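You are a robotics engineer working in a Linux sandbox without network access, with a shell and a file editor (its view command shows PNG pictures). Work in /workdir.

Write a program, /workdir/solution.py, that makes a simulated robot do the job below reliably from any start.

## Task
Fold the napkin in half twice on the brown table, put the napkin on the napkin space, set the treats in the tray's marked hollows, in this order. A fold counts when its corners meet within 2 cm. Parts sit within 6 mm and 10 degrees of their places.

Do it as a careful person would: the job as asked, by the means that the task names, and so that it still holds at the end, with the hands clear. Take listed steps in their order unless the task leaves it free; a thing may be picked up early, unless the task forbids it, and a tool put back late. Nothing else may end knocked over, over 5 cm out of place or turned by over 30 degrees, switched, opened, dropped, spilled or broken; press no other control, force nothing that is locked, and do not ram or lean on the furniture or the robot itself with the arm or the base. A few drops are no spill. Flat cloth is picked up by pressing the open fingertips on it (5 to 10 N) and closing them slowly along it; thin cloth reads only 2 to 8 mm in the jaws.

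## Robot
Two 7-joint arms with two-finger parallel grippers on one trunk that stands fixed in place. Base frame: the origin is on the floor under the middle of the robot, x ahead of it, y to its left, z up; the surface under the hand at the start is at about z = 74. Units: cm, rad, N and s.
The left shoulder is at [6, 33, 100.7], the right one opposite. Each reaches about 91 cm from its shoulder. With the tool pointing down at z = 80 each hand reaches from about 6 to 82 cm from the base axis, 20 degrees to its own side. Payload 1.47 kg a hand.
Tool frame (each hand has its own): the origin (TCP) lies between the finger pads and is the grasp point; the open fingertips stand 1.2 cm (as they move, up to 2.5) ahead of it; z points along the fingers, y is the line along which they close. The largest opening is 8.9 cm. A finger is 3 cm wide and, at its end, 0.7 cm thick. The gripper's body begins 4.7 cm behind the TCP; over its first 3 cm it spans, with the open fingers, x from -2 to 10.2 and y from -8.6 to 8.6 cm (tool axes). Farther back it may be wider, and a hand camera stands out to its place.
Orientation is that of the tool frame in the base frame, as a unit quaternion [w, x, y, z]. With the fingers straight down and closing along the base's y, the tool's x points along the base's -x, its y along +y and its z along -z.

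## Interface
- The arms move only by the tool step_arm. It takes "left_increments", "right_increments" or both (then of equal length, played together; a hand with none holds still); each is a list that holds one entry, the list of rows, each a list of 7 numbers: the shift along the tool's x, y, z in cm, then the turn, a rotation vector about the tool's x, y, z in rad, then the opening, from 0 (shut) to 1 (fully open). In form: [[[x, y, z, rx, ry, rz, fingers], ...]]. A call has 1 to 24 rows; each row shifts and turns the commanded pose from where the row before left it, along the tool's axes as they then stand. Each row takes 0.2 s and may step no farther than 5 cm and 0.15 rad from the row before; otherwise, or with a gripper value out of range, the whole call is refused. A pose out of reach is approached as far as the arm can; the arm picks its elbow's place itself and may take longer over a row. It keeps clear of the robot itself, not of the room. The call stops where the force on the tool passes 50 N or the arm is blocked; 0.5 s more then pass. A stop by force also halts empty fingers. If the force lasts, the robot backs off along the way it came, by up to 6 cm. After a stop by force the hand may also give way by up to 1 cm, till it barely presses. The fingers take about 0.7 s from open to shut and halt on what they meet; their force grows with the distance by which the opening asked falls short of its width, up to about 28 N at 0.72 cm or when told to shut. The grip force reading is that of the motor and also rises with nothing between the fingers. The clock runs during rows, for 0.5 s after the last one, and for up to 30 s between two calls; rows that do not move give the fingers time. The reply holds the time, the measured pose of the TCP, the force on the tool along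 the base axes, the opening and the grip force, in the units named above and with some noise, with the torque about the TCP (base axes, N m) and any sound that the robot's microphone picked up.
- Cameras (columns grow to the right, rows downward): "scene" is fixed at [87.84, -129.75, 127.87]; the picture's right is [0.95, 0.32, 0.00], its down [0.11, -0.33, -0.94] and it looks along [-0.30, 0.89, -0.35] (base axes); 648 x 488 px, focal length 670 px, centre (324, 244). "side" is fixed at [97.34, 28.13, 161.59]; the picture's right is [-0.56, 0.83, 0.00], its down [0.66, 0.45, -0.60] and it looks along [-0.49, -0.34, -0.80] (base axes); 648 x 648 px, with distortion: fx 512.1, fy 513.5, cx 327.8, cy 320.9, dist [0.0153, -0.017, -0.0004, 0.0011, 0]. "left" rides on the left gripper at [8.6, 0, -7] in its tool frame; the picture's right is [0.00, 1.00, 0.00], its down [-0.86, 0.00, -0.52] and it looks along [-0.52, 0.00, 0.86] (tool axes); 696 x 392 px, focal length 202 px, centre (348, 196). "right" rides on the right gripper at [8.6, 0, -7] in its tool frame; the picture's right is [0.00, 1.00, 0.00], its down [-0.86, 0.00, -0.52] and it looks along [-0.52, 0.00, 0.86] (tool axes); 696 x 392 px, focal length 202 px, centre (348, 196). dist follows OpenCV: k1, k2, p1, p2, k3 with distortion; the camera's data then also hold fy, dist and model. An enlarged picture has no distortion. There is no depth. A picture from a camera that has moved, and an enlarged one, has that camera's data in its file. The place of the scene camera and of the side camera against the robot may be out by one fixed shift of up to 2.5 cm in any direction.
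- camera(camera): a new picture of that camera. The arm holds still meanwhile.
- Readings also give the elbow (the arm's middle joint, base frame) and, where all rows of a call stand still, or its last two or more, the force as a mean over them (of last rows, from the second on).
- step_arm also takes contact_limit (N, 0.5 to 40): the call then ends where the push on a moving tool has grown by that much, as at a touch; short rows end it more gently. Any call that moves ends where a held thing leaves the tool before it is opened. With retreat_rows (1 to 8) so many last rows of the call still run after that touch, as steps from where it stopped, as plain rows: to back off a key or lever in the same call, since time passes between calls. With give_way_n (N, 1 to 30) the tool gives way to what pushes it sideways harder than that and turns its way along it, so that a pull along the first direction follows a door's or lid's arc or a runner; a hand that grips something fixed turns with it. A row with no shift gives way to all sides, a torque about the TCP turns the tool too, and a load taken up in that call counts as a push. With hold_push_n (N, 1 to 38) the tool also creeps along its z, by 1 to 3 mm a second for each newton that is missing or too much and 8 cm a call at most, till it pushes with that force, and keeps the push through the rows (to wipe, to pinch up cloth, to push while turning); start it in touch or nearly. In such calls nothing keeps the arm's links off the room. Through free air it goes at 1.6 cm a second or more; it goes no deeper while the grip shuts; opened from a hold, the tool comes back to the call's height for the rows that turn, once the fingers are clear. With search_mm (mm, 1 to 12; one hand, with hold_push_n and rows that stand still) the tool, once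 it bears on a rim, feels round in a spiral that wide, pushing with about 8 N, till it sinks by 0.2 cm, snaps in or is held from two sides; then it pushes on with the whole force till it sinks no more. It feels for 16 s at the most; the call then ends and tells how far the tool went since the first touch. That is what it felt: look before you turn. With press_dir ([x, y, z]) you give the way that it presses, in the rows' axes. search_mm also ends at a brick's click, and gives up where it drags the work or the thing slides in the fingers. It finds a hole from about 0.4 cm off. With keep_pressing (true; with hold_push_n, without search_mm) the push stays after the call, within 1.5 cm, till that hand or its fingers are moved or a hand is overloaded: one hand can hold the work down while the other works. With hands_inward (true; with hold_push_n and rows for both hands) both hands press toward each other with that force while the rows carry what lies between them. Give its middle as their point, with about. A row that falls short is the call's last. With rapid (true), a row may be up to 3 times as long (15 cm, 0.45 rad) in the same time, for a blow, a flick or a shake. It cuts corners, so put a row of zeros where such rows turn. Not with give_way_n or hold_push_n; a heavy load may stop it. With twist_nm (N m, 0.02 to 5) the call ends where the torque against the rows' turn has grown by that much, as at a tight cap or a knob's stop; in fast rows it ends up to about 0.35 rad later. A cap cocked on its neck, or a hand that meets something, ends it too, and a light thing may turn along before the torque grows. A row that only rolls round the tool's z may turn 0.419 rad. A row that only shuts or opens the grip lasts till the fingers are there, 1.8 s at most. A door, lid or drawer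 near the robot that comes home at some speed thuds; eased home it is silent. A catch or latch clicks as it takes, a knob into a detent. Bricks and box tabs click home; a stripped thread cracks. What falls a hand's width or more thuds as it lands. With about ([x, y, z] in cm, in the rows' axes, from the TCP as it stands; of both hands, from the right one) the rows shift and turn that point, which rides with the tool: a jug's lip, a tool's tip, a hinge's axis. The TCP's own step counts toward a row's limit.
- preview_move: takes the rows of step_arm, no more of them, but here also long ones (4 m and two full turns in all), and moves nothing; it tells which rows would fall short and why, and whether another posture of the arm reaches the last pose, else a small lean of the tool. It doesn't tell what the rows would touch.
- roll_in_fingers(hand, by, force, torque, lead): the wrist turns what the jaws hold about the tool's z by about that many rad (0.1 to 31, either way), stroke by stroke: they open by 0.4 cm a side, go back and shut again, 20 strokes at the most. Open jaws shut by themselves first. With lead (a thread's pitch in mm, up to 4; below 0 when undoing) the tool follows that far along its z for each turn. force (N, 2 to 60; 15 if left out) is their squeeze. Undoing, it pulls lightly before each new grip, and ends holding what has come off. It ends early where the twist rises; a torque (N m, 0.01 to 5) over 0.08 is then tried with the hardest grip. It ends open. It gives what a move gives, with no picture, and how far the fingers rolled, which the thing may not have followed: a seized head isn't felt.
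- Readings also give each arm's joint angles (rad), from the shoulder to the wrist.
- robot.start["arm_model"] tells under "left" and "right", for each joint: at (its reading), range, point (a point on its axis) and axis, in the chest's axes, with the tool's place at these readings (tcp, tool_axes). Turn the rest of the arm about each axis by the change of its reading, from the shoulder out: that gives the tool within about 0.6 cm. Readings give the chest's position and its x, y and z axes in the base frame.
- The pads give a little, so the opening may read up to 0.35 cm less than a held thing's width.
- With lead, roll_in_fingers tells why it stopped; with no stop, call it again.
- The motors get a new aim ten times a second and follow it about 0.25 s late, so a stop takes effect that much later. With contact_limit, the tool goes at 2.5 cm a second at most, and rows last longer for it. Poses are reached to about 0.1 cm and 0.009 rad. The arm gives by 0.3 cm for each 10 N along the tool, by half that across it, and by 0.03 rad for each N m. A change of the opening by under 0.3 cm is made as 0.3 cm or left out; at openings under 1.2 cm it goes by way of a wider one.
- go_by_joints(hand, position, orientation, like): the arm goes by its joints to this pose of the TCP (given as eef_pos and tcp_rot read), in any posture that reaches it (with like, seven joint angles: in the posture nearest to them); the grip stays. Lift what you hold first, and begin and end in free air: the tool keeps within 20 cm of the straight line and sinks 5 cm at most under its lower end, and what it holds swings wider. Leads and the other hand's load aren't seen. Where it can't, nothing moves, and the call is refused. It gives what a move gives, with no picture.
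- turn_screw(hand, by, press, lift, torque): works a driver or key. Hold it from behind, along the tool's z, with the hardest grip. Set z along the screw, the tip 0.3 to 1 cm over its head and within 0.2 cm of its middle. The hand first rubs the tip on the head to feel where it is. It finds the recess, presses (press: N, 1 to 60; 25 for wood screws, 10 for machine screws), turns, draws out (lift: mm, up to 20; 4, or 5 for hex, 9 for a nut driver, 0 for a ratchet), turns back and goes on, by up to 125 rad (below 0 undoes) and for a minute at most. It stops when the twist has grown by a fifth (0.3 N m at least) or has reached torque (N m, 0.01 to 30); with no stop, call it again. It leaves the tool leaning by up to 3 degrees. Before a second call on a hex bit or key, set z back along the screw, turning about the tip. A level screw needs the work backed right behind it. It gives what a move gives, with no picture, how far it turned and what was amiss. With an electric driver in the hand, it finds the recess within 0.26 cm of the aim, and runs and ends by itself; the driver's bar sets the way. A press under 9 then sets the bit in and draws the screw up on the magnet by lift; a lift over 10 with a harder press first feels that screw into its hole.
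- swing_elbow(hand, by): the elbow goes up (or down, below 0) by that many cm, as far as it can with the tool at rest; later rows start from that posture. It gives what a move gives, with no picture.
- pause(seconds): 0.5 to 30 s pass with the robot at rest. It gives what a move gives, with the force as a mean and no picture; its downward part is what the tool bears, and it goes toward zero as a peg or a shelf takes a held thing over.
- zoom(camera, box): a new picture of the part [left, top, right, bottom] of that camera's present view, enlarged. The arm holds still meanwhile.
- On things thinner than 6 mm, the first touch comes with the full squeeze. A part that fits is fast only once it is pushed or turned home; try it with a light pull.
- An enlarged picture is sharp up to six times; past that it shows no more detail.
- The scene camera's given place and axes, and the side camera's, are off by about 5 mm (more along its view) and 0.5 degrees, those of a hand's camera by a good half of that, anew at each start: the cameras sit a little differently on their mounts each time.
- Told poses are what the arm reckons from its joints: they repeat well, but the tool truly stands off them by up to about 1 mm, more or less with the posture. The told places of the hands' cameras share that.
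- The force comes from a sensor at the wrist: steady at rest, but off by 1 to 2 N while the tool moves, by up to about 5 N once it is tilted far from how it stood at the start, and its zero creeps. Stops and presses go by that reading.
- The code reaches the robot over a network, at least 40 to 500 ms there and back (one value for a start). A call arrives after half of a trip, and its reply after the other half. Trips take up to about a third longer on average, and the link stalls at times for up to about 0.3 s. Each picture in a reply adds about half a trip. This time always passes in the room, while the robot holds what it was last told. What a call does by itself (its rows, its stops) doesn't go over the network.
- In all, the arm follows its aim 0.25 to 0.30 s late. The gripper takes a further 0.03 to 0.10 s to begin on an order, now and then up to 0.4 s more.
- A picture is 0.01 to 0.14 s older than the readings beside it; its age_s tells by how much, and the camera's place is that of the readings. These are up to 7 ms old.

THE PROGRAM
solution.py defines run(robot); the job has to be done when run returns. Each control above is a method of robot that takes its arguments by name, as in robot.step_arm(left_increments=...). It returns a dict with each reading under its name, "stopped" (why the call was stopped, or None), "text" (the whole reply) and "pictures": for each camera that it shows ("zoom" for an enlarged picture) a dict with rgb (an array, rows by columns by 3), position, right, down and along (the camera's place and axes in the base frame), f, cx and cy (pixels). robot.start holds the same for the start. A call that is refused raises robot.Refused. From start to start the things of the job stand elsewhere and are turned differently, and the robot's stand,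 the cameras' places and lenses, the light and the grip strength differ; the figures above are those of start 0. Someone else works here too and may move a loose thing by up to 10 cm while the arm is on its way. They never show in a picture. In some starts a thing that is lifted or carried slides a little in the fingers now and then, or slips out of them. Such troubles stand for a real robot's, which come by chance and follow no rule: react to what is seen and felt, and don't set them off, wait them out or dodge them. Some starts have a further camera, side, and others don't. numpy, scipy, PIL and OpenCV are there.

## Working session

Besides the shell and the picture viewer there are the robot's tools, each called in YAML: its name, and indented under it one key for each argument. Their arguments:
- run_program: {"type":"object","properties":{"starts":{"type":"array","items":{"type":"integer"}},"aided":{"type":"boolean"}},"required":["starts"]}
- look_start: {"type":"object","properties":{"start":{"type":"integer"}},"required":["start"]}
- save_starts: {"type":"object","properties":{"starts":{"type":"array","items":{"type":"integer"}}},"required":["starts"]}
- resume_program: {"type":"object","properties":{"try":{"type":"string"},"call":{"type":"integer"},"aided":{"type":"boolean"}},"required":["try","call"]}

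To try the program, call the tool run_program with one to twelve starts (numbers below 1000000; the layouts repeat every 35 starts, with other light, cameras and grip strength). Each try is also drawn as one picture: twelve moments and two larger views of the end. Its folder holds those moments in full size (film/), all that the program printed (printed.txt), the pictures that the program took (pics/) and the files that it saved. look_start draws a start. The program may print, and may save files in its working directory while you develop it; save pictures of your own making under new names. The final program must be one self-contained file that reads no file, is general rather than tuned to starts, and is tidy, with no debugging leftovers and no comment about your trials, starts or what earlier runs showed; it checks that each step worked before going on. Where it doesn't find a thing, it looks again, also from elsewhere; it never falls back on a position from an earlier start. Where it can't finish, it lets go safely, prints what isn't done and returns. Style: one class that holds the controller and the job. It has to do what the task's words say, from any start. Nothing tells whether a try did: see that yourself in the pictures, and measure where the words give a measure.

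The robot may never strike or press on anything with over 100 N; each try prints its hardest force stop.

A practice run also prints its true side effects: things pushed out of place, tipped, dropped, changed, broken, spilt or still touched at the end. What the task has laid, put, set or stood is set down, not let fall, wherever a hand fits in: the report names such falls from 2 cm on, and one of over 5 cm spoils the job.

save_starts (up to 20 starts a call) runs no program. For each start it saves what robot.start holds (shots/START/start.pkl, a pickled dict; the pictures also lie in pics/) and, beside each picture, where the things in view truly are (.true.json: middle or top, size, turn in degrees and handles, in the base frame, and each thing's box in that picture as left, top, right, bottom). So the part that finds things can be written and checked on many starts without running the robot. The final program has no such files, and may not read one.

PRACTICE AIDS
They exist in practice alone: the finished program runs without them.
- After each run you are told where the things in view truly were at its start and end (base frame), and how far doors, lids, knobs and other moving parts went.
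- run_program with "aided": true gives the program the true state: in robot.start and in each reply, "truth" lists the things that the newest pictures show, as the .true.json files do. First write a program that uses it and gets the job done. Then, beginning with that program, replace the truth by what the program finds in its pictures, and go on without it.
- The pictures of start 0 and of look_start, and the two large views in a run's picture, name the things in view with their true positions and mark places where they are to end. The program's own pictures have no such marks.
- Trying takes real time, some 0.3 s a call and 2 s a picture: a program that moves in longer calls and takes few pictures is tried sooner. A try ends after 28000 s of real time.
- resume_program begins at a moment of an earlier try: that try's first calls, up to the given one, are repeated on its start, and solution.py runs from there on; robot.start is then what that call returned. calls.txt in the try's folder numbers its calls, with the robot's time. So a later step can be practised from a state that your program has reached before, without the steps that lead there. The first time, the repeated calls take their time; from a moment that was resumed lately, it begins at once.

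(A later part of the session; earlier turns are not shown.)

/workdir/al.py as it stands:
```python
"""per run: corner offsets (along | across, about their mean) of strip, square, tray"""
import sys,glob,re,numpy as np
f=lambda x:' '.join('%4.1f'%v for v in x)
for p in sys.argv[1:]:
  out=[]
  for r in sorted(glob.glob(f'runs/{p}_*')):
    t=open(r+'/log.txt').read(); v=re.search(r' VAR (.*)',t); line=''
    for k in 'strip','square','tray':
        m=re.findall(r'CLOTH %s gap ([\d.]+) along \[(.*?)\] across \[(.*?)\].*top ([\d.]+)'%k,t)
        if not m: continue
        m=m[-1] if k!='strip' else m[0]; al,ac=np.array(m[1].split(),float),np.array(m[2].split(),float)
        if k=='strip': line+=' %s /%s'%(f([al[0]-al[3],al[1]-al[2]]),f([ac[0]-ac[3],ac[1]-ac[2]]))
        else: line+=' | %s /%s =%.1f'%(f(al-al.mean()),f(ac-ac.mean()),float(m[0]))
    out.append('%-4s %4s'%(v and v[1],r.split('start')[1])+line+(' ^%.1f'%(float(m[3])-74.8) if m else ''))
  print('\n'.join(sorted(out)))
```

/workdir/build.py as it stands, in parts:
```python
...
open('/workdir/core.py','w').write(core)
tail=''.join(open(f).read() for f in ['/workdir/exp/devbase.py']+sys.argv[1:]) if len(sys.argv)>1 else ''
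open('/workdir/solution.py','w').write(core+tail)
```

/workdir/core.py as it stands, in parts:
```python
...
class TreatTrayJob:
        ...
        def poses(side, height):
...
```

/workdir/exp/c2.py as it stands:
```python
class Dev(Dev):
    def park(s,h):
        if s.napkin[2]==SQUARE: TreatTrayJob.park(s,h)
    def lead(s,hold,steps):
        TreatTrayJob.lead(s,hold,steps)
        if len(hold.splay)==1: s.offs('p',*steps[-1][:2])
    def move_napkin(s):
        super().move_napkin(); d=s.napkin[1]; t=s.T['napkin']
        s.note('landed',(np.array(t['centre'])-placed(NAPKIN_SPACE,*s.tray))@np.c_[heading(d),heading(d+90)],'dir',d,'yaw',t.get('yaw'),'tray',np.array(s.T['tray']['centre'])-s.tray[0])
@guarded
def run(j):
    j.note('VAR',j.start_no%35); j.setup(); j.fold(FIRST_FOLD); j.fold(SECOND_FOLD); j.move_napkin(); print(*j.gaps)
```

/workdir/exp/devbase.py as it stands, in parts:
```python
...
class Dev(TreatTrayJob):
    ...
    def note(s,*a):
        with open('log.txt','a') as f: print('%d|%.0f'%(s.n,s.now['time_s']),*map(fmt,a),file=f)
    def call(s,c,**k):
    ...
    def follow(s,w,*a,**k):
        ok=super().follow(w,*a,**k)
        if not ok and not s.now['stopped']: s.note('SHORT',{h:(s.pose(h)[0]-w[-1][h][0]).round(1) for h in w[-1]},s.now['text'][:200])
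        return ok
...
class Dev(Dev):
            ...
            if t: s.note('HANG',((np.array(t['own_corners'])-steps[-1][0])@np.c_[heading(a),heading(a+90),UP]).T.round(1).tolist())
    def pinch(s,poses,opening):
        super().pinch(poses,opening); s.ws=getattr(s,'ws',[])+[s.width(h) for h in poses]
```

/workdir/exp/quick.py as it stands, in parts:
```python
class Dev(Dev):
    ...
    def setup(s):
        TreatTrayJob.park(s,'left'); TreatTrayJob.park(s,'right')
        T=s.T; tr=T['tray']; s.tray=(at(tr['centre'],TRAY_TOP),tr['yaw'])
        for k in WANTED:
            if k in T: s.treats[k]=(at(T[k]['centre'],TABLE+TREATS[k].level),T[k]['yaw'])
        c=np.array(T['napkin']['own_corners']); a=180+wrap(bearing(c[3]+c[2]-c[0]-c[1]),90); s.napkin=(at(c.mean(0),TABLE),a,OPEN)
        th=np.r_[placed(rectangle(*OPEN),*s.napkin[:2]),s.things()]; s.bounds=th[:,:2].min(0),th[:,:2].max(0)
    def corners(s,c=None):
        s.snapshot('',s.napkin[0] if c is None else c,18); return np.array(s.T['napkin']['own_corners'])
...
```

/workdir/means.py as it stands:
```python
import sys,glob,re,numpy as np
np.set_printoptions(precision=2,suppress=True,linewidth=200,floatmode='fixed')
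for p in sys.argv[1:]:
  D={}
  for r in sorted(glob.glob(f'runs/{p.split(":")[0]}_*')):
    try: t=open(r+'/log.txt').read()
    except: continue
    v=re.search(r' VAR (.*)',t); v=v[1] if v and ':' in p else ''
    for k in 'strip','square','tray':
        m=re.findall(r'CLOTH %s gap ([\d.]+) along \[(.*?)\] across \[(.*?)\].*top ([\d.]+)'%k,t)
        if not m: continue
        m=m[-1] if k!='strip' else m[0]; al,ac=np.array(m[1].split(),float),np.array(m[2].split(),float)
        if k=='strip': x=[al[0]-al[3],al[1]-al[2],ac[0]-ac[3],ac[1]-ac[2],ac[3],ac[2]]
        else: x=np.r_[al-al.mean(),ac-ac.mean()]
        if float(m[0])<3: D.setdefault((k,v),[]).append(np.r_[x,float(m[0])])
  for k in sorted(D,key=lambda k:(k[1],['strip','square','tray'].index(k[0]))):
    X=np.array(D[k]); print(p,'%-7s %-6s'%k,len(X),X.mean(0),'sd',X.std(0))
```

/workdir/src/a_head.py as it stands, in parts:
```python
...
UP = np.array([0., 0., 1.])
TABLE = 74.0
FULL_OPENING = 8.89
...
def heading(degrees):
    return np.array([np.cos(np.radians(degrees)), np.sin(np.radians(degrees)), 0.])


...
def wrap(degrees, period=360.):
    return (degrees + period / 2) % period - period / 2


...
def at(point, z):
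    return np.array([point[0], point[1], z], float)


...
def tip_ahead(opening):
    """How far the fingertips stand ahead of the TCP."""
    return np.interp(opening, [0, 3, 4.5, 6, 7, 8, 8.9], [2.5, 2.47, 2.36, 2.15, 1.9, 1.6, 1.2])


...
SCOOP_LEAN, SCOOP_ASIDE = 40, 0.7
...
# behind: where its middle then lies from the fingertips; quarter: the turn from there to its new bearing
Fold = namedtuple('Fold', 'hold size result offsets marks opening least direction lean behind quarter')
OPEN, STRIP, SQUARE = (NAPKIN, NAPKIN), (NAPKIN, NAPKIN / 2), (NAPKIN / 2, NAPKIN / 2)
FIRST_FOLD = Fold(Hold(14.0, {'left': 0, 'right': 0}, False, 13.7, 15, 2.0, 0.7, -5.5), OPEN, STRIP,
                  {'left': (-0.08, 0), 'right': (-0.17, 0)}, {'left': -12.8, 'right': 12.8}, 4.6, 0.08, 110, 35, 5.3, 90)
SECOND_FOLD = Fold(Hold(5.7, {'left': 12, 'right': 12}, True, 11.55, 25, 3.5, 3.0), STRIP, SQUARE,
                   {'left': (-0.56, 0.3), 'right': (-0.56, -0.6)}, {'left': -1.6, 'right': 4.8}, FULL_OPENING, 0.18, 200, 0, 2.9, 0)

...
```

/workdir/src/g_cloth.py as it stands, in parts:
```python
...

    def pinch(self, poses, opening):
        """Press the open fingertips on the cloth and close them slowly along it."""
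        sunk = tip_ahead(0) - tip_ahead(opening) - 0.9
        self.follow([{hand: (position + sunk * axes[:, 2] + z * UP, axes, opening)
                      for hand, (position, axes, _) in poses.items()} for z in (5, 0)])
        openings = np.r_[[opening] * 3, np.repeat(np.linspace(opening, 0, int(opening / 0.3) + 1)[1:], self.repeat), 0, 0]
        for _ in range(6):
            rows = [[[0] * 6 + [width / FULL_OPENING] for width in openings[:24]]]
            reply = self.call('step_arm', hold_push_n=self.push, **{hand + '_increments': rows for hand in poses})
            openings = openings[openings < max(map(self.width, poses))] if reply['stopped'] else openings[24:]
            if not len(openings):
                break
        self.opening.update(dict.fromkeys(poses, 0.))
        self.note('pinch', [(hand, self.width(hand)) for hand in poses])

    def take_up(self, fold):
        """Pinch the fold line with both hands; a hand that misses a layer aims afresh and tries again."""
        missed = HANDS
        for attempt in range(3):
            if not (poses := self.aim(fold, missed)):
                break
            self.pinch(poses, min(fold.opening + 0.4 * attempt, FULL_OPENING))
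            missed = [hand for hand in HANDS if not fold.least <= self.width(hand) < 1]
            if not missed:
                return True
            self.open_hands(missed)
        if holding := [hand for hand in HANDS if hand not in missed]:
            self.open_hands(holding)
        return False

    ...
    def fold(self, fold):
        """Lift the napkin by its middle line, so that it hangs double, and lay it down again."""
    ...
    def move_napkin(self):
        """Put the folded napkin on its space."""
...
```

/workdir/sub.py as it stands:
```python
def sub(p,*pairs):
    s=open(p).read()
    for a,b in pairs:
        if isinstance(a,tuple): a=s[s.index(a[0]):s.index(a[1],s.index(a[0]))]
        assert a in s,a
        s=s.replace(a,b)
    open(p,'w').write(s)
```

View /workdir/runs/050_start1121/sheet.png

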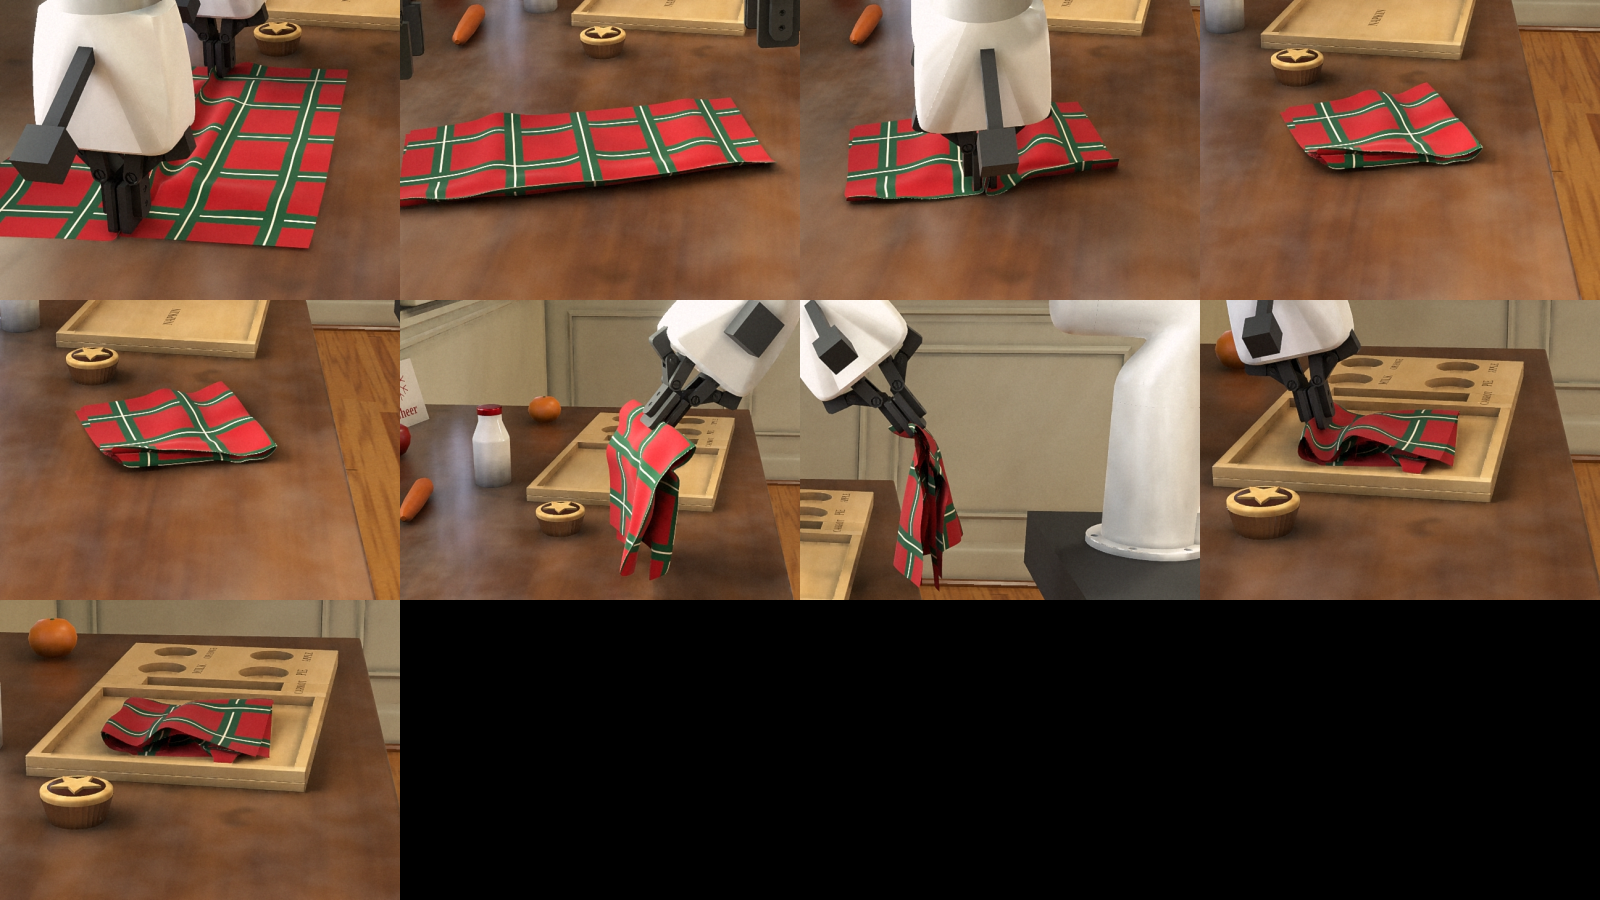

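```bash
cd /workdir && python - <<'E'
from sub import sub
sub('src/g_cloth.py',(("    def pinch(self, poses, opening):","        self.note('pinch'"),
'''    def pinch(self, poses, opening, rate):
        """Press the open fingertips on the cloth and close them along it, by about rate cm a row."""
        sunk = tip_ahead(0) - tip_ahead(opening) - 0.9
        self.follow([{hand: (position + sunk * axes[:, 2] + z * UP, axes, opening)
                      for hand, (position, axes, _) in poses.items()} for z in (5, 0)])
        openings = np.r_[[opening] * 3, np.linspace(opening, 0, round(opening / rate) + 1), 0, 0]
        for _ in range(6):
            rows = [[[0] * 6 + [width / FULL_OPENING] for width in openings[:24]]]
            reply = self.call('step_arm', hold_push_n=7, **{hand + '_increments': rows for hand in poses})
            openings = openings[openings < max(map(self.width, poses))] if reply['stopped'] else openings[24:]
            if not len(openings):
                break
        self.opening.update(dict.fromkeys(poses, 0.))
'''),("self.pinch(poses, min(fold.opening + 0.4 * attempt, FULL_OPENING))","self.pinch(poses, min(fold.opening + 0.4 * attempt, FULL_OPENING), fold.rate)"))
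sub('src/a_head.py',("marks opening least","marks opening rate least"),("4.6, 0.08, 110","4.6, 0.575, 0.08, 110"),("FULL_OPENING, 0.18, 200","FULL_OPENING, 0.278, 0.18, 200"))
sub('exp/devbase.py',("def pinch(s,poses,opening):\n        super().pinch(poses,opening)","def pinch(s,poses,*a):\n        super().pinch(poses,*a)"))
E
cat > exp/p3.py <<'E'
_ferrying=ferrying
def ferrying(start, toward, end, direction, lean, height=0.):
    rising,hanging,sinking=_ferrying(start, toward, end, direction, lean, height)
    if VAR=='steep':
        sinking = [(at(end - short * heading(direction), TABLE + z), direction, np.interp(short, (5, 13), (lean, SCOOP_LEAN)))
               for short, z in ((22, 15), (20.5, 14.2), (18.5, 13), (16, 10.8), (13, 7.8), (10, 5.6), (7, 4.1), (4, 3.1), (2, 2.6), (0, 2.3), (0, 2))]
    return rising,hanging,sinking
class Dev(Dev):
    def pinch(s,poses,*r):
        m,a,_=s.napkin; B=np.c_[heading(a),heading(a+90)]; c0=np.array(s.T['napkin']['own_corners'])
        super().pinch(poses,*r)
        d=(s.corners()-c0)@B; s.note('DRAW',np.abs(d[:,0]).round(2),d[:,1].round(2))
    def hindrance(s,w,p,t):
        h=super().hindrance(w,p,t)
        if s.napkin[2]==SQUARE and abs(wrap(p[0][1]-(0 if VAR=='steep' else 90)))>40: h+=50
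        return h
@guarded
def run(j):
    global VAR
    VAR=('steep','lane90')[j.start_no//35%2]
    j.note('VAR',VAR); j.setup(); j.fold(FIRST_FOLD); j.fold(SECOND_FOLD); j.move_napkin(); print(*j.gaps)
E
cat > short.sh <<'E'
for r in runs/$1_*; do echo ${r#runs/$1_start} $(grep -hE "VAR|pinch|DRAW|STOPPED|landed" $r/log.txt | cut -c1-60 | sed 's/^[0-9|]* //; s/pinch ((left//; s/) (right//; s/))//; s/DRAW//; s/ yaw.*//; s/landed//;s/VAR//' | head -9 | tr '\n' ';'); done
E
python build.py exp/quick.py exp/c2.py exp/p3.py && python -c "
print([35*k+l for k in (34,35,36,37) for l in (1,10,11)])"
```

```text
[1191, 1200, 1201, 1226, 1235, 1236, 1261, 1270, 1271, 1296, 1305, 1306]
```

run_program:
  starts: [1191,1200,1201,1226,1235,1236,1261,1270,1262,1296,1305,1297]
  aided: true

```text
start 1191: the program ran to its end; ended at 132 s after 48 calls; force stops 0; side effects: none; picture: runs/051_start1191/film.png
truly, at the start (base frame, cm): napkin middle [60.2, 21.5, 74.2], its own corners [[44.2, 37.1, 74.0], [44.1, 6.0, 74.0], [76.0, 5.5, 74.1], [76.1, 37.4, 74.0]], 100% lying open; brown table top [66.0, 0.0, 74.0], turned -90.0 degrees; napkin space top [48.7, -19.2, 74.8], turned -96.0 degrees; wooden treat tray middle [47.8, -28.3, 74.9], turned -96.0 degrees; small milk bottle middle [67.2, -16.0, 79.2], turned 75.0 degrees; mince pie middle [55.4, 0.3, 75.4], turned 78.0 degrees; small orange middle [66.8, -49.7, 76.2], turned 23.0 degrees; small apple middle [85.2, -27.5, 76.4], turned -6.0 degrees; carrot middle [74.0, -5.0, 75.1], turned 7.0 degrees
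truly, at the end (base frame, cm): napkin middle [48.9, -20.0, 75.4], its own corners [[42.1, -12.9, 75.5], [43.0, -12.5, 75.3], [42.1, -12.5, 74.8], [41.6, -13.0, 75.9]], 20% lying open; brown table top [66.0, 0.0, 74.0], turned -90.0 degrees; napkin space top [48.7, -19.2, 74.8], turned -96.0 degrees; wooden treat tray middle [47.8, -28.3, 74.9], turned -96.0 degrees; small milk bottle middle [67.2, -16.0, 79.2], turned 75.0 degrees; mince pie middle [55.4, 0.3, 75.4], turned 78.0 degrees; small orange middle [66.8, -49.7, 76.2], turned 23.0 degrees; small apple middle [85.2, -27.5, 76.4], turned -6.0 degrees; carrot middle [74.0, -5.0, 75.1], turned 7.0 degrees; white greeting card middle [92.0, -46.0, 79.3], turned -106.0 degrees
strip 0.5 square 1.2 square 1.2 tray 1.6

start 1200: the program ran to its end; ended at 136 s after 48 calls; force stops 0; side effects: none; picture: runs/051_start1200/film.png
truly, at the start (base frame, cm): napkin middle [58.2, 27.3, 74.2], its own corners [[43.1, 43.8, 74.0], [41.2, 12.5, 74.0], [73.1, 10.9, 74.0], [75.1, 42.1, 74.0]], 100% lying open; brown table top [66.0, 5.0, 74.0], turned -90.0 degrees; napkin space top [50.8, -20.9, 74.8], turned -99.0 degrees; wooden treat tray middle [49.4, -29.9, 74.9], turned -99.0 degrees; small milk bottle middle [70.4, -34.9, 79.2], turned 169.0 degrees; mince pie middle [56.3, -0.7, 75.4], turned -111.0 degrees; small orange middle [72.4, -21.4, 76.2], turned -67.0 degrees; small apple middle [69.4, -11.2, 76.4], turned -137.0 degrees; carrot middle [72.3, 5.8, 75.2], turned -1.0 degrees
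truly, at the end (base frame, cm): napkin middle [50.9, -21.2, 75.4], its own corners [[44.4, -13.7, 75.1], [45.2, -13.4, 75.1], [44.7, -13.1, 74.8], [44.2, -14.0, 75.3]], 21% lying open; brown table top [66.0, 5.0, 74.0], turned -90.0 degrees; napkin space top [50.8, -20.9, 74.8], turned -99.0 degrees; wooden treat tray middle [49.4, -29.9, 74.9], turned -99.0 degrees; small milk bottle middle [70.4, -34.9, 79.2], turned 169.0 degrees; mince pie middle [56.3, -0.7, 75.4], turned -111.0 degrees; small orange middle [72.4, -21.4, 76.2], turned -67.0 degrees; small apple middle [69.4, -11.2, 76.4], turned -137.0 degrees; carrot middle [72.3, 5.8, 75.1], turned -1.0 degrees; white greeting card middle [92.0, -41.0, 79.3], turned -106.0 degrees
strip 0.6 square 0.7 square 0.7 tray 1.2

start 1201: the program ran to its end; ended at 132 s after 48 calls; force stops 0; side effects: none; picture: runs/051_start1201/film.png
truly, at the start (base frame, cm): napkin middle [56.3, 29.7, 74.2], its own corners [[45.3, 49.2, 74.0], [36.4, 19.4, 74.0], [67.0, 9.8, 74.1], [76.1, 40.5, 74.0]], 100% lying open; brown table top [66.0, 5.0, 74.0], turned -90.0 degrees; napkin space top [45.8, -17.7, 74.8], turned -88.0 degrees; wooden treat tray middle [46.1, -26.8, 74.9], turned -88.0 degrees; small milk bottle middle [81.0, -18.6, 79.2], turned -36.0 degrees; mince pie middle [52.4, 0.1, 75.4], turned -9.0 degrees; small orange middle [71.7, -27.6, 76.2], turned -61.0 degrees; small apple middle [77.9, -6.8, 76.4], turned 67.0 degrees; carrot middle [67.9, 0.8, 75.1], turned 15.0 degrees
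truly, at the end (base frame, cm): napkin middle [45.7, -17.4, 75.3], its own corners [[38.4, -10.1, 74.9], [39.2, -10.9, 74.9], [39.0, -9.8, 74.8], [38.5, -10.6, 75.0]], 22% lying open; brown table top [66.0, 5.0, 74.0], turned -90.0 degrees; napkin space top [45.8, -17.7, 74.8], turned -88.0 degrees; wooden treat tray middle [46.1, -26.8, 74.9], turned -88.0 degrees; small milk bottle middle [81.0, -18.6, 79.2], turned -36.0 degrees; mince pie middle [52.4, 0.1, 75.4], turned -9.0 degrees; small orange middle [71.7, -27.6, 76.2], turned -61.0 degrees; small apple middle [77.9, -6.8, 76.4], turned 67.0 degrees; carrot middle [67.9, 0.8, 75.1], turned 15.0 degrees
strip 0.2 square 0.8 square 0.8 tray 1.1

start 1226: the program ran to its end; ended at 106 s after 48 calls; force stops 0; side effects: none; picture: runs/051_start1226/film.png
truly, at the start (base frame, cm): napkin middle [60.2, 21.5, 74.2], its own corners [[44.2, 37.1, 74.0], [44.1, 6.0, 74.0], [76.0, 5.5, 74.1], [76.1, 37.4, 74.0]], 100% lying open; brown table top [66.0, 0.0, 74.0], turned -90.0 degrees; napkin space top [48.7, -19.2, 74.8], turned -96.0 degrees; wooden treat tray middle [47.8, -28.3, 74.9], turned -96.0 degrees; small milk bottle middle [67.2, -16.0, 79.2], turned 75.0 degrees; mince pie middle [55.4, 0.3, 75.4], turned 78.0 degrees; small orange middle [66.8, -49.7, 76.2], turned 23.0 degrees; small apple middle [85.2, -27.5, 76.4], turned -6.0 degrees; carrot middle [74.0, -5.0, 75.1], turned 7.0 degrees
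truly, at the end (base frame, cm): napkin middle [49.0, -19.2, 75.6], its own corners [[40.9, -25.3, 75.3], [41.7, -24.3, 75.8], [40.6, -23.8, 75.5], [41.2, -25.2, 75.6]], 21% lying open; brown table top [66.0, 0.0, 74.0], turned -90.0 degrees; napkin space top [48.7, -19.2, 74.8], turned -96.0 degrees; wooden treat tray middle [47.8, -28.3, 74.9], turned -96.0 degrees; small milk bottle middle [67.2, -16.0, 79.2], turned 75.0 degrees; mince pie middle [55.4, 0.3, 75.4], turned 78.0 degrees; small orange middle [66.8, -49.7, 76.2], turned 23.0 degrees; small apple middle [85.2, -27.5, 76.4], turned -6.0 degrees; carrot middle [74.0, -5.0, 75.1], turned 7.0 degrees
strip 0.6 square 1.1 square 1.1 tray 1.5

start 1235: the program ran to its end; ended at 112 s after 48 calls; force stops 0; side effects: none; picture: runs/051_start1235/film.png
truly, at the start (base frame, cm): napkin middle [58.2, 27.3, 74.2], its own corners [[43.1, 43.8, 74.0], [41.2, 12.5, 74.0], [73.1, 10.9, 74.0], [75.1, 42.1, 74.0]], 100% lying open; brown table top [66.0, 5.0, 74.0], turned -90.0 degrees; napkin space top [50.8, -20.9, 74.8], turned -99.0 degrees; wooden treat tray middle [49.4, -29.9, 74.9], turned -99.0 degrees; small milk bottle middle [70.4, -34.9, 79.2], turned 169.0 degrees; mince pie middle [56.3, -0.7, 75.4], turned -111.0 degrees; small orange middle [72.4, -21.4, 76.2], turned -67.0 degrees; small apple middle [69.4, -11.2, 76.4], turned -137.0 degrees; carrot middle [72.3, 5.8, 75.2], turned -1.0 degrees
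truly, at the end (base frame, cm): napkin middle [51.2, -21.3, 75.2], its own corners [[43.0, -27.8, 74.8], [43.5, -27.5, 74.9], [43.2, -27.2, 74.8], [42.9, -27.1, 75.2]], 21% lying open; brown table top [66.0, 5.0, 74.0], turned -90.0 degrees; napkin space top [50.8, -20.9, 74.8], turned -99.0 degrees; wooden treat tray middle [49.4, -29.9, 74.9], turned -99.0 degrees; small milk bottle middle [70.4, -34.9, 79.2], turned 169.0 degrees; mince pie middle [56.3, -0.7, 75.4], turned -111.0 degrees; small orange middle [72.4, -21.4, 76.2], turned -67.0 degrees; small apple middle [69.4, -11.2, 76.4], turned -137.0 degrees; carrot middle [72.3, 5.8, 75.1], turned -1.0 degrees
strip 0.4 square 0.6 square 0.6 tray 0.8

start 1236: the program ran to its end; ended at 114 s after 48 calls; force stops 0; side effects: none; picture: runs/051_start1236/film.png
truly, at the start (base frame, cm): napkin middle [56.3, 29.7, 74.2], its own corners [[45.3, 49.2, 74.0], [36.4, 19.4, 74.0], [67.0, 9.8, 74.1], [76.1, 40.5, 74.0]], 100% lying open; brown table top [66.0, 5.0, 74.0], turned -90.0 degrees; napkin space top [45.8, -17.7, 74.8], turned -88.0 degrees; wooden treat tray middle [46.1, -26.8, 74.9], turned -88.0 degrees; small milk bottle middle [81.0, -18.6, 79.2], turned -36.0 degrees; mince pie middle [52.4, 0.1, 75.4], turned -9.0 degrees; small orange middle [71.7, -27.6, 76.2], turned -61.0 degrees; small apple middle [77.9, -6.8, 76.4], turned 67.0 degrees; carrot middle [67.9, 0.8, 75.1], turned 15.0 degrees
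truly, at the end (base frame, cm): napkin middle [46.2, -17.9, 75.3], its own corners [[40.0, -26.4, 74.8], [39.5, -25.3, 74.9], [39.2, -25.2, 74.8], [38.5, -25.0, 74.9]], 22% lying open; brown table top [66.0, 5.0, 74.0], turned -90.0 degrees; napkin space top [45.8, -17.7, 74.8], turned -88.0 degrees; wooden treat tray middle [46.1, -26.8, 74.9], turned -88.0 degrees; small milk bottle middle [81.0, -18.6, 79.2], turned -36.0 degrees; mince pie middle [52.4, 0.1, 75.4], turned -9.0 degrees; small orange middle [71.7, -27.6, 76.2], turned -61.0 degrees; small apple middle [77.9, -6.8, 76.4], turned 67.0 degrees; carrot middle [67.9, 0.8, 75.1], turned 15.0 degrees
strip 0.7 square 1.2 square 1.2 tray 2.0

start 1261: the program ran to its end; ended at 117 s after 48 calls; force stops 0; side effects: none; picture: runs/051_start1261/film.png
truly, at the start (base frame, cm): napkin middle [60.2, 21.5, 74.2], its own corners [[44.2, 37.1, 74.0], [44.1, 6.0, 74.0], [76.0, 5.5, 74.1], [76.1, 37.4, 74.0]], 100% lying open; brown table top [66.0, 0.0, 74.0], turned -90.0 degrees; napkin space top [48.7, -19.2, 74.8], turned -96.0 degrees; wooden treat tray middle [47.8, -28.3, 74.9], turned -96.0 degrees; small milk bottle middle [67.2, -16.0, 79.2], turned 75.0 degrees; mince pie middle [55.4, 0.3, 75.4], turned 78.0 degrees; small orange middle [66.8, -49.7, 76.2], turned 23.0 degrees; small apple middle [85.2, -27.5, 76.4], turned -6.0 degrees; carrot middle [74.0, -5.0, 75.1], turned 7.0 degrees
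truly, at the end (base frame, cm): napkin middle [48.3, -19.4, 75.4], its own corners [[40.6, -12.6, 74.8], [42.0, -12.1, 74.9], [42.3, -11.1, 74.8], [40.8, -12.4, 74.9]], 22% lying open; brown table top [66.0, 0.0, 74.0], turned -90.0 degrees; napkin space top [48.7, -19.2, 74.8], turned -96.0 degrees; wooden treat tray middle [47.8, -28.3, 74.9], turned -96.0 degrees; small milk bottle middle [67.2, -16.0, 79.2], turned 75.0 degrees; mince pie middle [50.6, -2.4, 75.4], turned 73.0 degrees; small orange middle [66.8, -49.7, 76.2], turned 23.0 degrees; small apple middle [85.2, -27.5, 76.4], turned -6.0 degrees; carrot middle [74.0, -5.0, 75.1], turned 7.0 degrees; white greeting card middle [92.0, -46.0, 79.3], turned -106.0 degrees
strip 0.4 square 1.1 square 1.1 tray 2.3

start 1270: the program ran to its end; ended at 129 s after 48 calls; force stops 0; side effects: none; picture: runs/051_start1270/film.png
truly, at the start (base frame, cm): napkin middle [58.2, 27.3, 74.2], its own corners [[43.1, 43.8, 74.0], [41.2, 12.5, 74.0], [73.1, 10.9, 74.0], [75.1, 42.1, 74.0]], 100% lying open; brown table top [66.0, 5.0, 74.0], turned -90.0 degrees; napkin space top [50.8, -20.9, 74.8], turned -99.0 degrees; wooden treat tray middle [49.4, -29.9, 74.9], turned -99.0 degrees; small milk bottle middle [70.4, -34.9, 79.2], turned 169.0 degrees; mince pie middle [56.3, -0.7, 75.4], turned -111.0 degrees; small orange middle [72.4, -21.4, 76.2], turned -67.0 degrees; small apple middle [69.4, -11.2, 76.4], turned -137.0 degrees; carrot middle [72.3, 5.8, 75.2], turned -1.0 degrees
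truly, at the end (base frame, cm): napkin middle [50.9, -20.7, 75.4], its own corners [[45.8, -12.0, 75.2], [45.6, -12.6, 75.0], [44.9, -13.5, 74.8], [46.2, -12.1, 75.1]], 20% lying open; brown table top [66.0, 5.0, 74.0], turned -90.0 degrees; napkin space top [50.8, -20.9, 74.8], turned -99.0 degrees; wooden treat tray middle [49.4, -29.9, 74.9], turned -99.0 degrees; small milk bottle middle [70.4, -34.9, 79.2], turned 169.0 degrees; mince pie middle [56.3, -0.7, 75.4], turned -111.0 degrees; small orange middle [72.4, -21.4, 76.2], turned -67.0 degrees; small apple middle [69.4, -11.2, 76.4], turned -137.0 degrees; carrot middle [72.3, 5.8, 75.1], turned -1.0 degrees; white greeting card middle [92.0, -41.0, 79.3], turned -106.0 degrees
strip 0.6 square 1.9 square 1.9 tray 1.9

start 1262: the program ran to its end; ended at 115 s after 48 calls; force stops 0; side effects: none; picture: runs/051_start1262/film.png
truly, at the start (base frame, cm): napkin middle [47.8, 33.0, 74.2], its own corners [[34.8, 51.2, 74.0], [29.2, 20.7, 74.0], [60.5, 14.4, 74.1], [66.4, 45.8, 74.0]], 100% lying open; brown table top [61.0, 10.0, 74.0], turned -90.0 degrees; napkin space top [41.0, -12.1, 74.8], turned -93.0 degrees; wooden treat tray middle [40.5, -21.2, 74.9], turned -93.0 degrees; small milk bottle middle [46.3, 5.1, 79.2], turned 27.0 degrees; mince pie middle [66.3, -12.5, 75.4], turned 120.0 degrees; small orange middle [61.5, -43.0, 76.2], turned -112.0 degrees; small apple middle [70.4, -28.8, 76.4], turned -165.0 degrees; carrot middle [63.4, -1.3, 75.1], turned 2.0 degrees
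truly, at the end (base frame, cm): napkin middle [40.9, -12.1, 75.4], its own corners [[33.7, -5.0, 74.8], [33.5, -5.4, 74.9], [33.4, -5.2, 74.8], [34.9, -5.0, 75.5]], 21% lying open; brown table top [61.0, 10.0, 74.0], turned -90.0 degrees; napkin space top [41.0, -12.1, 74.8], turned -93.0 degrees; wooden treat tray middle [40.5, -21.2, 74.9], turned -93.0 degrees; small milk bottle middle [46.3, 5.1, 79.2], turned 27.0 degrees; mince pie middle [66.3, -12.5, 75.4], turned 120.0 degrees; small orange middle [61.5, -43.0, 76.2], turned -112.0 degrees; small apple middle [70.4, -28.8, 76.4], turned -165.0 degrees; carrot middle [63.4, -1.3, 75.1], turned 2.0 degrees
strip 0.6 square 1.3 square 1.3 tray 1.7

start 1296: the program ran to its end; ended at 121 s after 48 calls; force stops 0; side effects: none; picture: runs/051_start1296/film.png
truly, at the start (base frame, cm): napkin middle [60.2, 21.5, 74.2], its own corners [[44.2, 37.1, 74.0], [44.1, 6.0, 74.0], [76.0, 5.5, 74.1], [76.1, 37.4, 74.0]], 100% lying open; brown table top [66.0, 0.0, 74.0], turned -90.0 degrees; napkin space top [48.7, -19.2, 74.8], turned -96.0 degrees; wooden treat tray middle [47.8, -28.3, 74.9], turned -96.0 degrees; small milk bottle middle [67.2, -16.0, 79.2], turned 75.0 degrees; mince pie middle [55.4, 0.3, 75.4], turned 78.0 degrees; small orange middle [66.8, -49.7, 76.2], turned 23.0 degrees; small apple middle [85.2, -27.5, 76.4], turned -6.0 degrees; carrot middle [74.0, -5.0, 75.1], turned 7.0 degrees
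truly, at the end (base frame, cm): napkin middle [49.0, -18.9, 75.2], its own corners [[40.2, -24.5, 74.8], [40.9, -24.9, 74.8], [41.2, -25.0, 74.8], [40.3, -24.0, 74.9]], 21% lying open; brown table top [66.0, 0.0, 74.0], turned -90.0 degrees; napkin space top [48.7, -19.2, 74.8], turned -96.0 degrees; wooden treat tray middle [47.8, -28.3, 74.9], turned -96.0 degrees; small milk bottle middle [67.2, -16.0, 79.2], turned 75.0 degrees; mince pie middle [55.4, 0.3, 75.4], turned 78.0 degrees; small orange middle [66.8, -49.7, 76.2], turned 23.0 degrees; small apple middle [85.2, -27.5, 76.4], turned -6.0 degrees; carrot middle [74.0, -5.0, 75.1], turned 7.0 degrees
strip 0.2 square 1.0 square 1.0 tray 1.3

start 1305: the program ran to its end; ended at 127 s after 50 calls; force stops 0; side effects: none; picture: runs/051_start1305/film.png
truly, at the start (base frame, cm): napkin middle [58.2, 27.3, 74.2], its own corners [[43.1, 43.8, 74.0], [41.2, 12.5, 74.0], [73.1, 10.9, 74.0], [75.1, 42.1, 74.0]], 100% lying open; brown table top [66.0, 5.0, 74.0], turned -90.0 degrees; napkin space top [50.8, -20.9, 74.8], turned -99.0 degrees; wooden treat tray middle [49.4, -29.9, 74.9], turned -99.0 degrees; small milk bottle middle [70.4, -34.9, 79.2], turned 169.0 degrees; mince pie middle [56.3, -0.7, 75.4], turned -111.0 degrees; small orange middle [72.4, -21.4, 76.2], turned -67.0 degrees; small apple middle [69.4, -11.2, 76.4], turned -137.0 degrees; carrot middle [72.3, 5.8, 75.2], turned -1.0 degrees
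truly, at the end (base frame, cm): napkin middle [51.5, -21.1, 75.6], its own corners [[43.6, -27.7, 76.5], [43.8, -26.4, 76.5], [43.8, -26.9, 74.9], [43.7, -26.8, 76.7]], 20% lying open; brown table top [66.0, 5.0, 74.0], turned -90.0 degrees; napkin space top [50.8, -20.9, 74.8], turned -99.0 degrees; wooden treat tray middle [49.4, -29.9, 74.9], turned -99.0 degrees; small milk bottle middle [70.4, -34.9, 79.2], turned 169.0 degrees; mince pie middle [56.3, -0.7, 75.4], turned -111.0 degrees; small orange middle [72.4, -21.4, 76.2], turned -67.0 degrees; small apple middle [69.4, -11.2, 76.4], turned -137.0 degrees; carrot middle [72.3, 5.8, 75.1], turned -1.0 degrees
strip 0.6 square 0.9 square 0.9 tray 1.9

start 1297: the program ran to its end; ended at 128 s after 47 calls; force stops 0; side effects: none; picture: runs/051_start1297/film.png
truly, at the start (base frame, cm): napkin middle [47.8, 33.0, 74.2], its own corners [[34.8, 51.2, 74.0], [29.2, 20.7, 74.0], [60.5, 14.4, 74.1], [66.4, 45.8, 74.0]], 100% lying open; brown table top [61.0, 10.0, 74.0], turned -90.0 degrees; napkin space top [41.0, -12.1, 74.8], turned -93.0 degrees; wooden treat tray middle [40.5, -21.2, 74.9], turned -93.0 degrees; small milk bottle middle [46.3, 5.1, 79.2], turned 27.0 degrees; mince pie middle [66.3, -12.5, 75.4], turned 120.0 degrees; small orange middle [61.5, -43.0, 76.2], turned -112.0 degrees; small apple middle [70.4, -28.8, 76.4], turned -165.0 degrees; carrot middle [63.4, -1.3, 75.1], turned 2.0 degrees
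truly, at the end (base frame, cm): napkin middle [41.4, -12.3, 75.3], its own corners [[34.4, -19.8, 74.8], [33.5, -18.5, 74.9], [34.3, -19.5, 74.8], [33.7, -19.0, 75.1]], 22% lying open; brown table top [61.0, 10.0, 74.0], turned -90.0 degrees; napkin space top [41.0, -12.1, 74.8], turned -93.0 degrees; wooden treat tray middle [40.5, -21.2, 74.9], turned -93.0 degrees; small milk bottle middle [46.3, 5.1, 79.2], turned 27.0 degrees; mince pie middle [66.3, -12.5, 75.4], turned 120.0 degrees; small orange middle [61.5, -43.0, 76.2], turned -112.0 degrees; small apple middle [70.4, -28.8, 76.4], turned -165.0 degrees; carrot middle [63.4, -1.3, 75.1], turned 2.0 degrees
strip 0.3 square 0.7 square 0.7 tray 1.6
```

```bash
cd /workdir && sh short.sh 051; python al.py 051; python means.py 051:
```

```text
1191 steep; 0.16 0.16; [2.7 2.7 2.2 2.2] [-0.41 0.49 -0.09 -0.19]; 0.26 0.19; [4.2 5.14 4.94 4.24] [ 0.14 0.23 0.18 -0.08]; [ 0.23 -0.78] dir 354.00;
1200 steep; 0.20 0.16; [2.68 2.71 2.31 2.42] [-0.44 0.16 -0.08 -0.38]; 0.24 0.24; [4.01 4.61 4.85 4.06] [-0.29 -0.1 0.11 -0.42]; [ 0.12 -0.32] dir 351.00;
1201 steep; 0.15 0.15; [2.7 2.71 2.3 2.37] [-0.39 0.34 -0.36 -0.23]; 0.36 0.20; [4.29 4.75 5.31 4.1 ] [ 0.19 0. 0.23 -0.28]; [-0.07 0.26] dir 362.00;
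1226 lane90; 0.16 0.16; [2.7 2.7 1.4 2.5] [-0.41 0.49 -0.5 -0.59]; 0.24 0.24; [4.43 4.84 4.74 4.59] [0.29 0.06 0.03 0.13]; [ 0.03 -0.24] dir 84.00;
1235 lane90; 0.16 0.16; [2.78 2.71 2.21 2.33] [-0.44 0.06 -0.09 -0.48]; 0.24 0.19; [4.32 4.81 4.75 4.5 ] [0.42 0.22 0.09 0.35]; [-0.37 -0.43] dir 81.00;
1236 lane90; 0.17 0.17; [2.77 2.71 2.37 2.24] [-0.51 0.34 -0.23 -0.17]; 0.24 0.19; [4.17 5.02 4.74 4.1 ] [-0.17 -0.01 -0.12 -0.36]; [-0.26 -0.41] dir 92.00;
1261 steep; 0.16 0.16; [2.6 2.6 2.2 2.3] [-0.41 0.49 -0.19 -0.19]; 0.23 0.23; [4.15 4.65 4.78 4.21] [-0.14 -0.12 0.13 -0.26]; [-0.43 -0.25] dir 354.00;
1262 steep; 0.16 0.16; [2.73 2.6 2.37 2.37] [-0.61 0.33 -0.17 -0.17]; 0.24 0.24; [4.01 4.7 4.62 4.11] [-0.17 -0.21 -0.02 -0.21]; [-0.08 -0.04] dir 357.00;
1270 steep; 0.15 0.15; [2.59 2.71 2.21 2.43] [-0.33 0.16 -0.19 -0.48]; 0.25 0.20; [4.61 4.81 4.81 5.1 ] [1.43 0.17 0.17 1.55]; [0.04 0.17] dir 351.00;
1296 lane90; 0.20 0.20; [2.6 2.7 2.3 2.3] [-0.41 0.39 -0.29 -0.29]; 0.24 0.20; [4.61 4.81 4.81 4.89] [0.93 0.08 0.08 0.84]; [ 0.32 -0.21] dir 84.00;
1297 lane90; 0.16 0.16; [2.65 2.62 2.29 2.47] [-0.49 0.43 -0.29 -0.15]; 0.23 0.23; [4.27 4.9 4.77 4.37] [-0.03 0.06 0.11 -0.06]; [-0.22 -0.43] dir 87.00;
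1305 lane90; 0.15 0.15; [2.59 2.82 2.11 2.33] [-0.33 0.26 -0.19 -0.48];STOPPED step_arm stopped in row 11 (right hand): the h; 0.25 0.19; [4.28 4.85 4.99 4.39] [0.35 0.11 0.28 0.09]; [-0.13 -0.7 ] dir 81.00;
lane90 1226  0.3  0.3 /-0.1 -0.5 |  0.2 -0.6  0.1  0.3 / 0.0 -0.3  0.5 -0.3 =1.1 | -0.7  0.5  0.8 -0.5 / 0.1 -0.5  0.5 -0.2 =1.5 ^2.9
lane90 1235 -0.1  0.1 / 0.0  0.4 | -0.3  0.1  0.0  0.2 /-0.1  0.3 -0.2  0.1 =0.6 | -0.4 -0.0  0.2  0.3 / 0.1 -0.3 -0.0  0.3 =0.8 ^2.0
lane90 1236 -0.2 -0.2 /-0.7 -0.1 | -0.4  0.1  0.1  0.2 /-0.7  0.3  0.4 -0.1 =1.2 | -0.9  0.2  0.3  0.5 /-0.7 -0.2  0.1  0.8 =2.0 ^2.2
lane90 1296  0.2  0.1 / 0.1 -0.1 | -0.3 -0.2  0.3  0.1 / 0.4 -0.6 -0.3  0.4 =1.0 |  0.1 -0.2 -0.3  0.6 / 0.4 -0.3 -0.6  0.4 =1.4 ^2.9
lane90 1297  0.2 -0.3 /-0.2  0.2 | -0.1  0.3 -0.3  0.2 /-0.3  0.2 -0.1  0.1 =0.7 | -0.6  0.7 -0.3  0.2 /-0.5  0.5 -0.3  0.3 =1.6 ^1.7
lane90 1305 -0.2  0.1 /-0.3  0.5 | -0.3 -0.4  0.1  0.5 /-0.1  0.0  0.0  0.0 =0.9 | -0.8  0.6  0.1  0.1 / 0.0  0.0 -0.1  0.1 =1.9 ^2.5
steep 1191  0.3 -0.4 /-0.3  0.2 | -0.1  0.5 -0.0 -0.2 /-0.5  0.5  0.4 -0.3 =1.2 | -0.1  0.7 -0.1 -0.6 /-0.2  0.3  0.2 -0.4 =1.6 ^3.1
steep 1200 -0.1  0.2 / 0.0  0.4 | -0.3  0.0  0.2  0.1 /-0.2  0.3  0.2 -0.3 =0.7 | -0.2  0.5 -0.0 -0.3 /-0.2  0.3  0.5 -0.5 =1.2 ^1.9
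steep 1201 -0.2  0.1 /-0.1 -0.1 | -0.3  0.1  0.3 -0.1 / 0.0 -0.4  0.5 -0.2 =0.8 | -0.3  0.4  0.3 -0.3 / 0.2 -0.5  0.5 -0.2 =1.1 ^2.4
steep 1261  0.0 -0.1 /-0.4  0.0 | -0.3  0.2  0.1  0.0 /-0.5  0.2  0.5 -0.2 =1.1 | -0.8  0.6  0.8 -0.6 /-0.7  0.0  1.1 -0.5 =2.3 ^2.7
steep 1262 -0.1  0.1 /-0.2  0.1 | -0.6 -0.2 -0.1  0.8 /-0.2 -0.0  0.6 -0.3 =1.3 | -0.2 -0.3 -0.5  1.0 / 0.2 -0.2 -0.1  0.2 =1.7 ^3.0
steep 1270 -0.1  0.2 /-0.1  0.4 | -0.1 -0.1 -0.4  0.6 / 0.5 -0.3 -1.0  0.7 =1.9 |  0.1  0.0 -0.6  0.5 / 0.6 -0.0 -1.0  0.6 =1.9 ^3.5
051: strip   lane90 6 [ 0.03  0.02 -0.20  0.07  7.85  7.85  0.48] sd [0.21 0.20 0.26 0.34 0.05 0.05 0.16]
051: square  lane90 6 [-0.20 -0.11  0.05  0.25 -0.12  0.00  0.07  0.05  0.90] sd [0.19 0.30 0.20 0.13 0.33 0.33 0.31 0.21 0.22]
051: tray    lane90 6 [-0.56  0.28  0.11  0.18 -0.09 -0.14 -0.06  0.29  1.53] sd [0.31 0.34 0.37 0.36 0.39 0.33 0.35 0.29 0.39]
051: strip   steep  6 [-0.03  0.02 -0.18  0.17  7.82  7.88  0.49] sd [0.16 0.21 0.13 0.19 0.04 0.04 0.13]
051: square  steep  6 [-0.29  0.08  0.01  0.20 -0.15  0.06  0.18 -0.09  1.18] sd [0.15 0.21 0.23 0.39 0.37 0.30 0.53 0.37 0.40]
051: tray    steep  6 [-0.25  0.32 -0.02 -0.05 -0.01 -0.03  0.19 -0.15  1.63] sd [0.28 0.36 0.47 0.59 0.39 0.30 0.66 0.38 0.39]
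```

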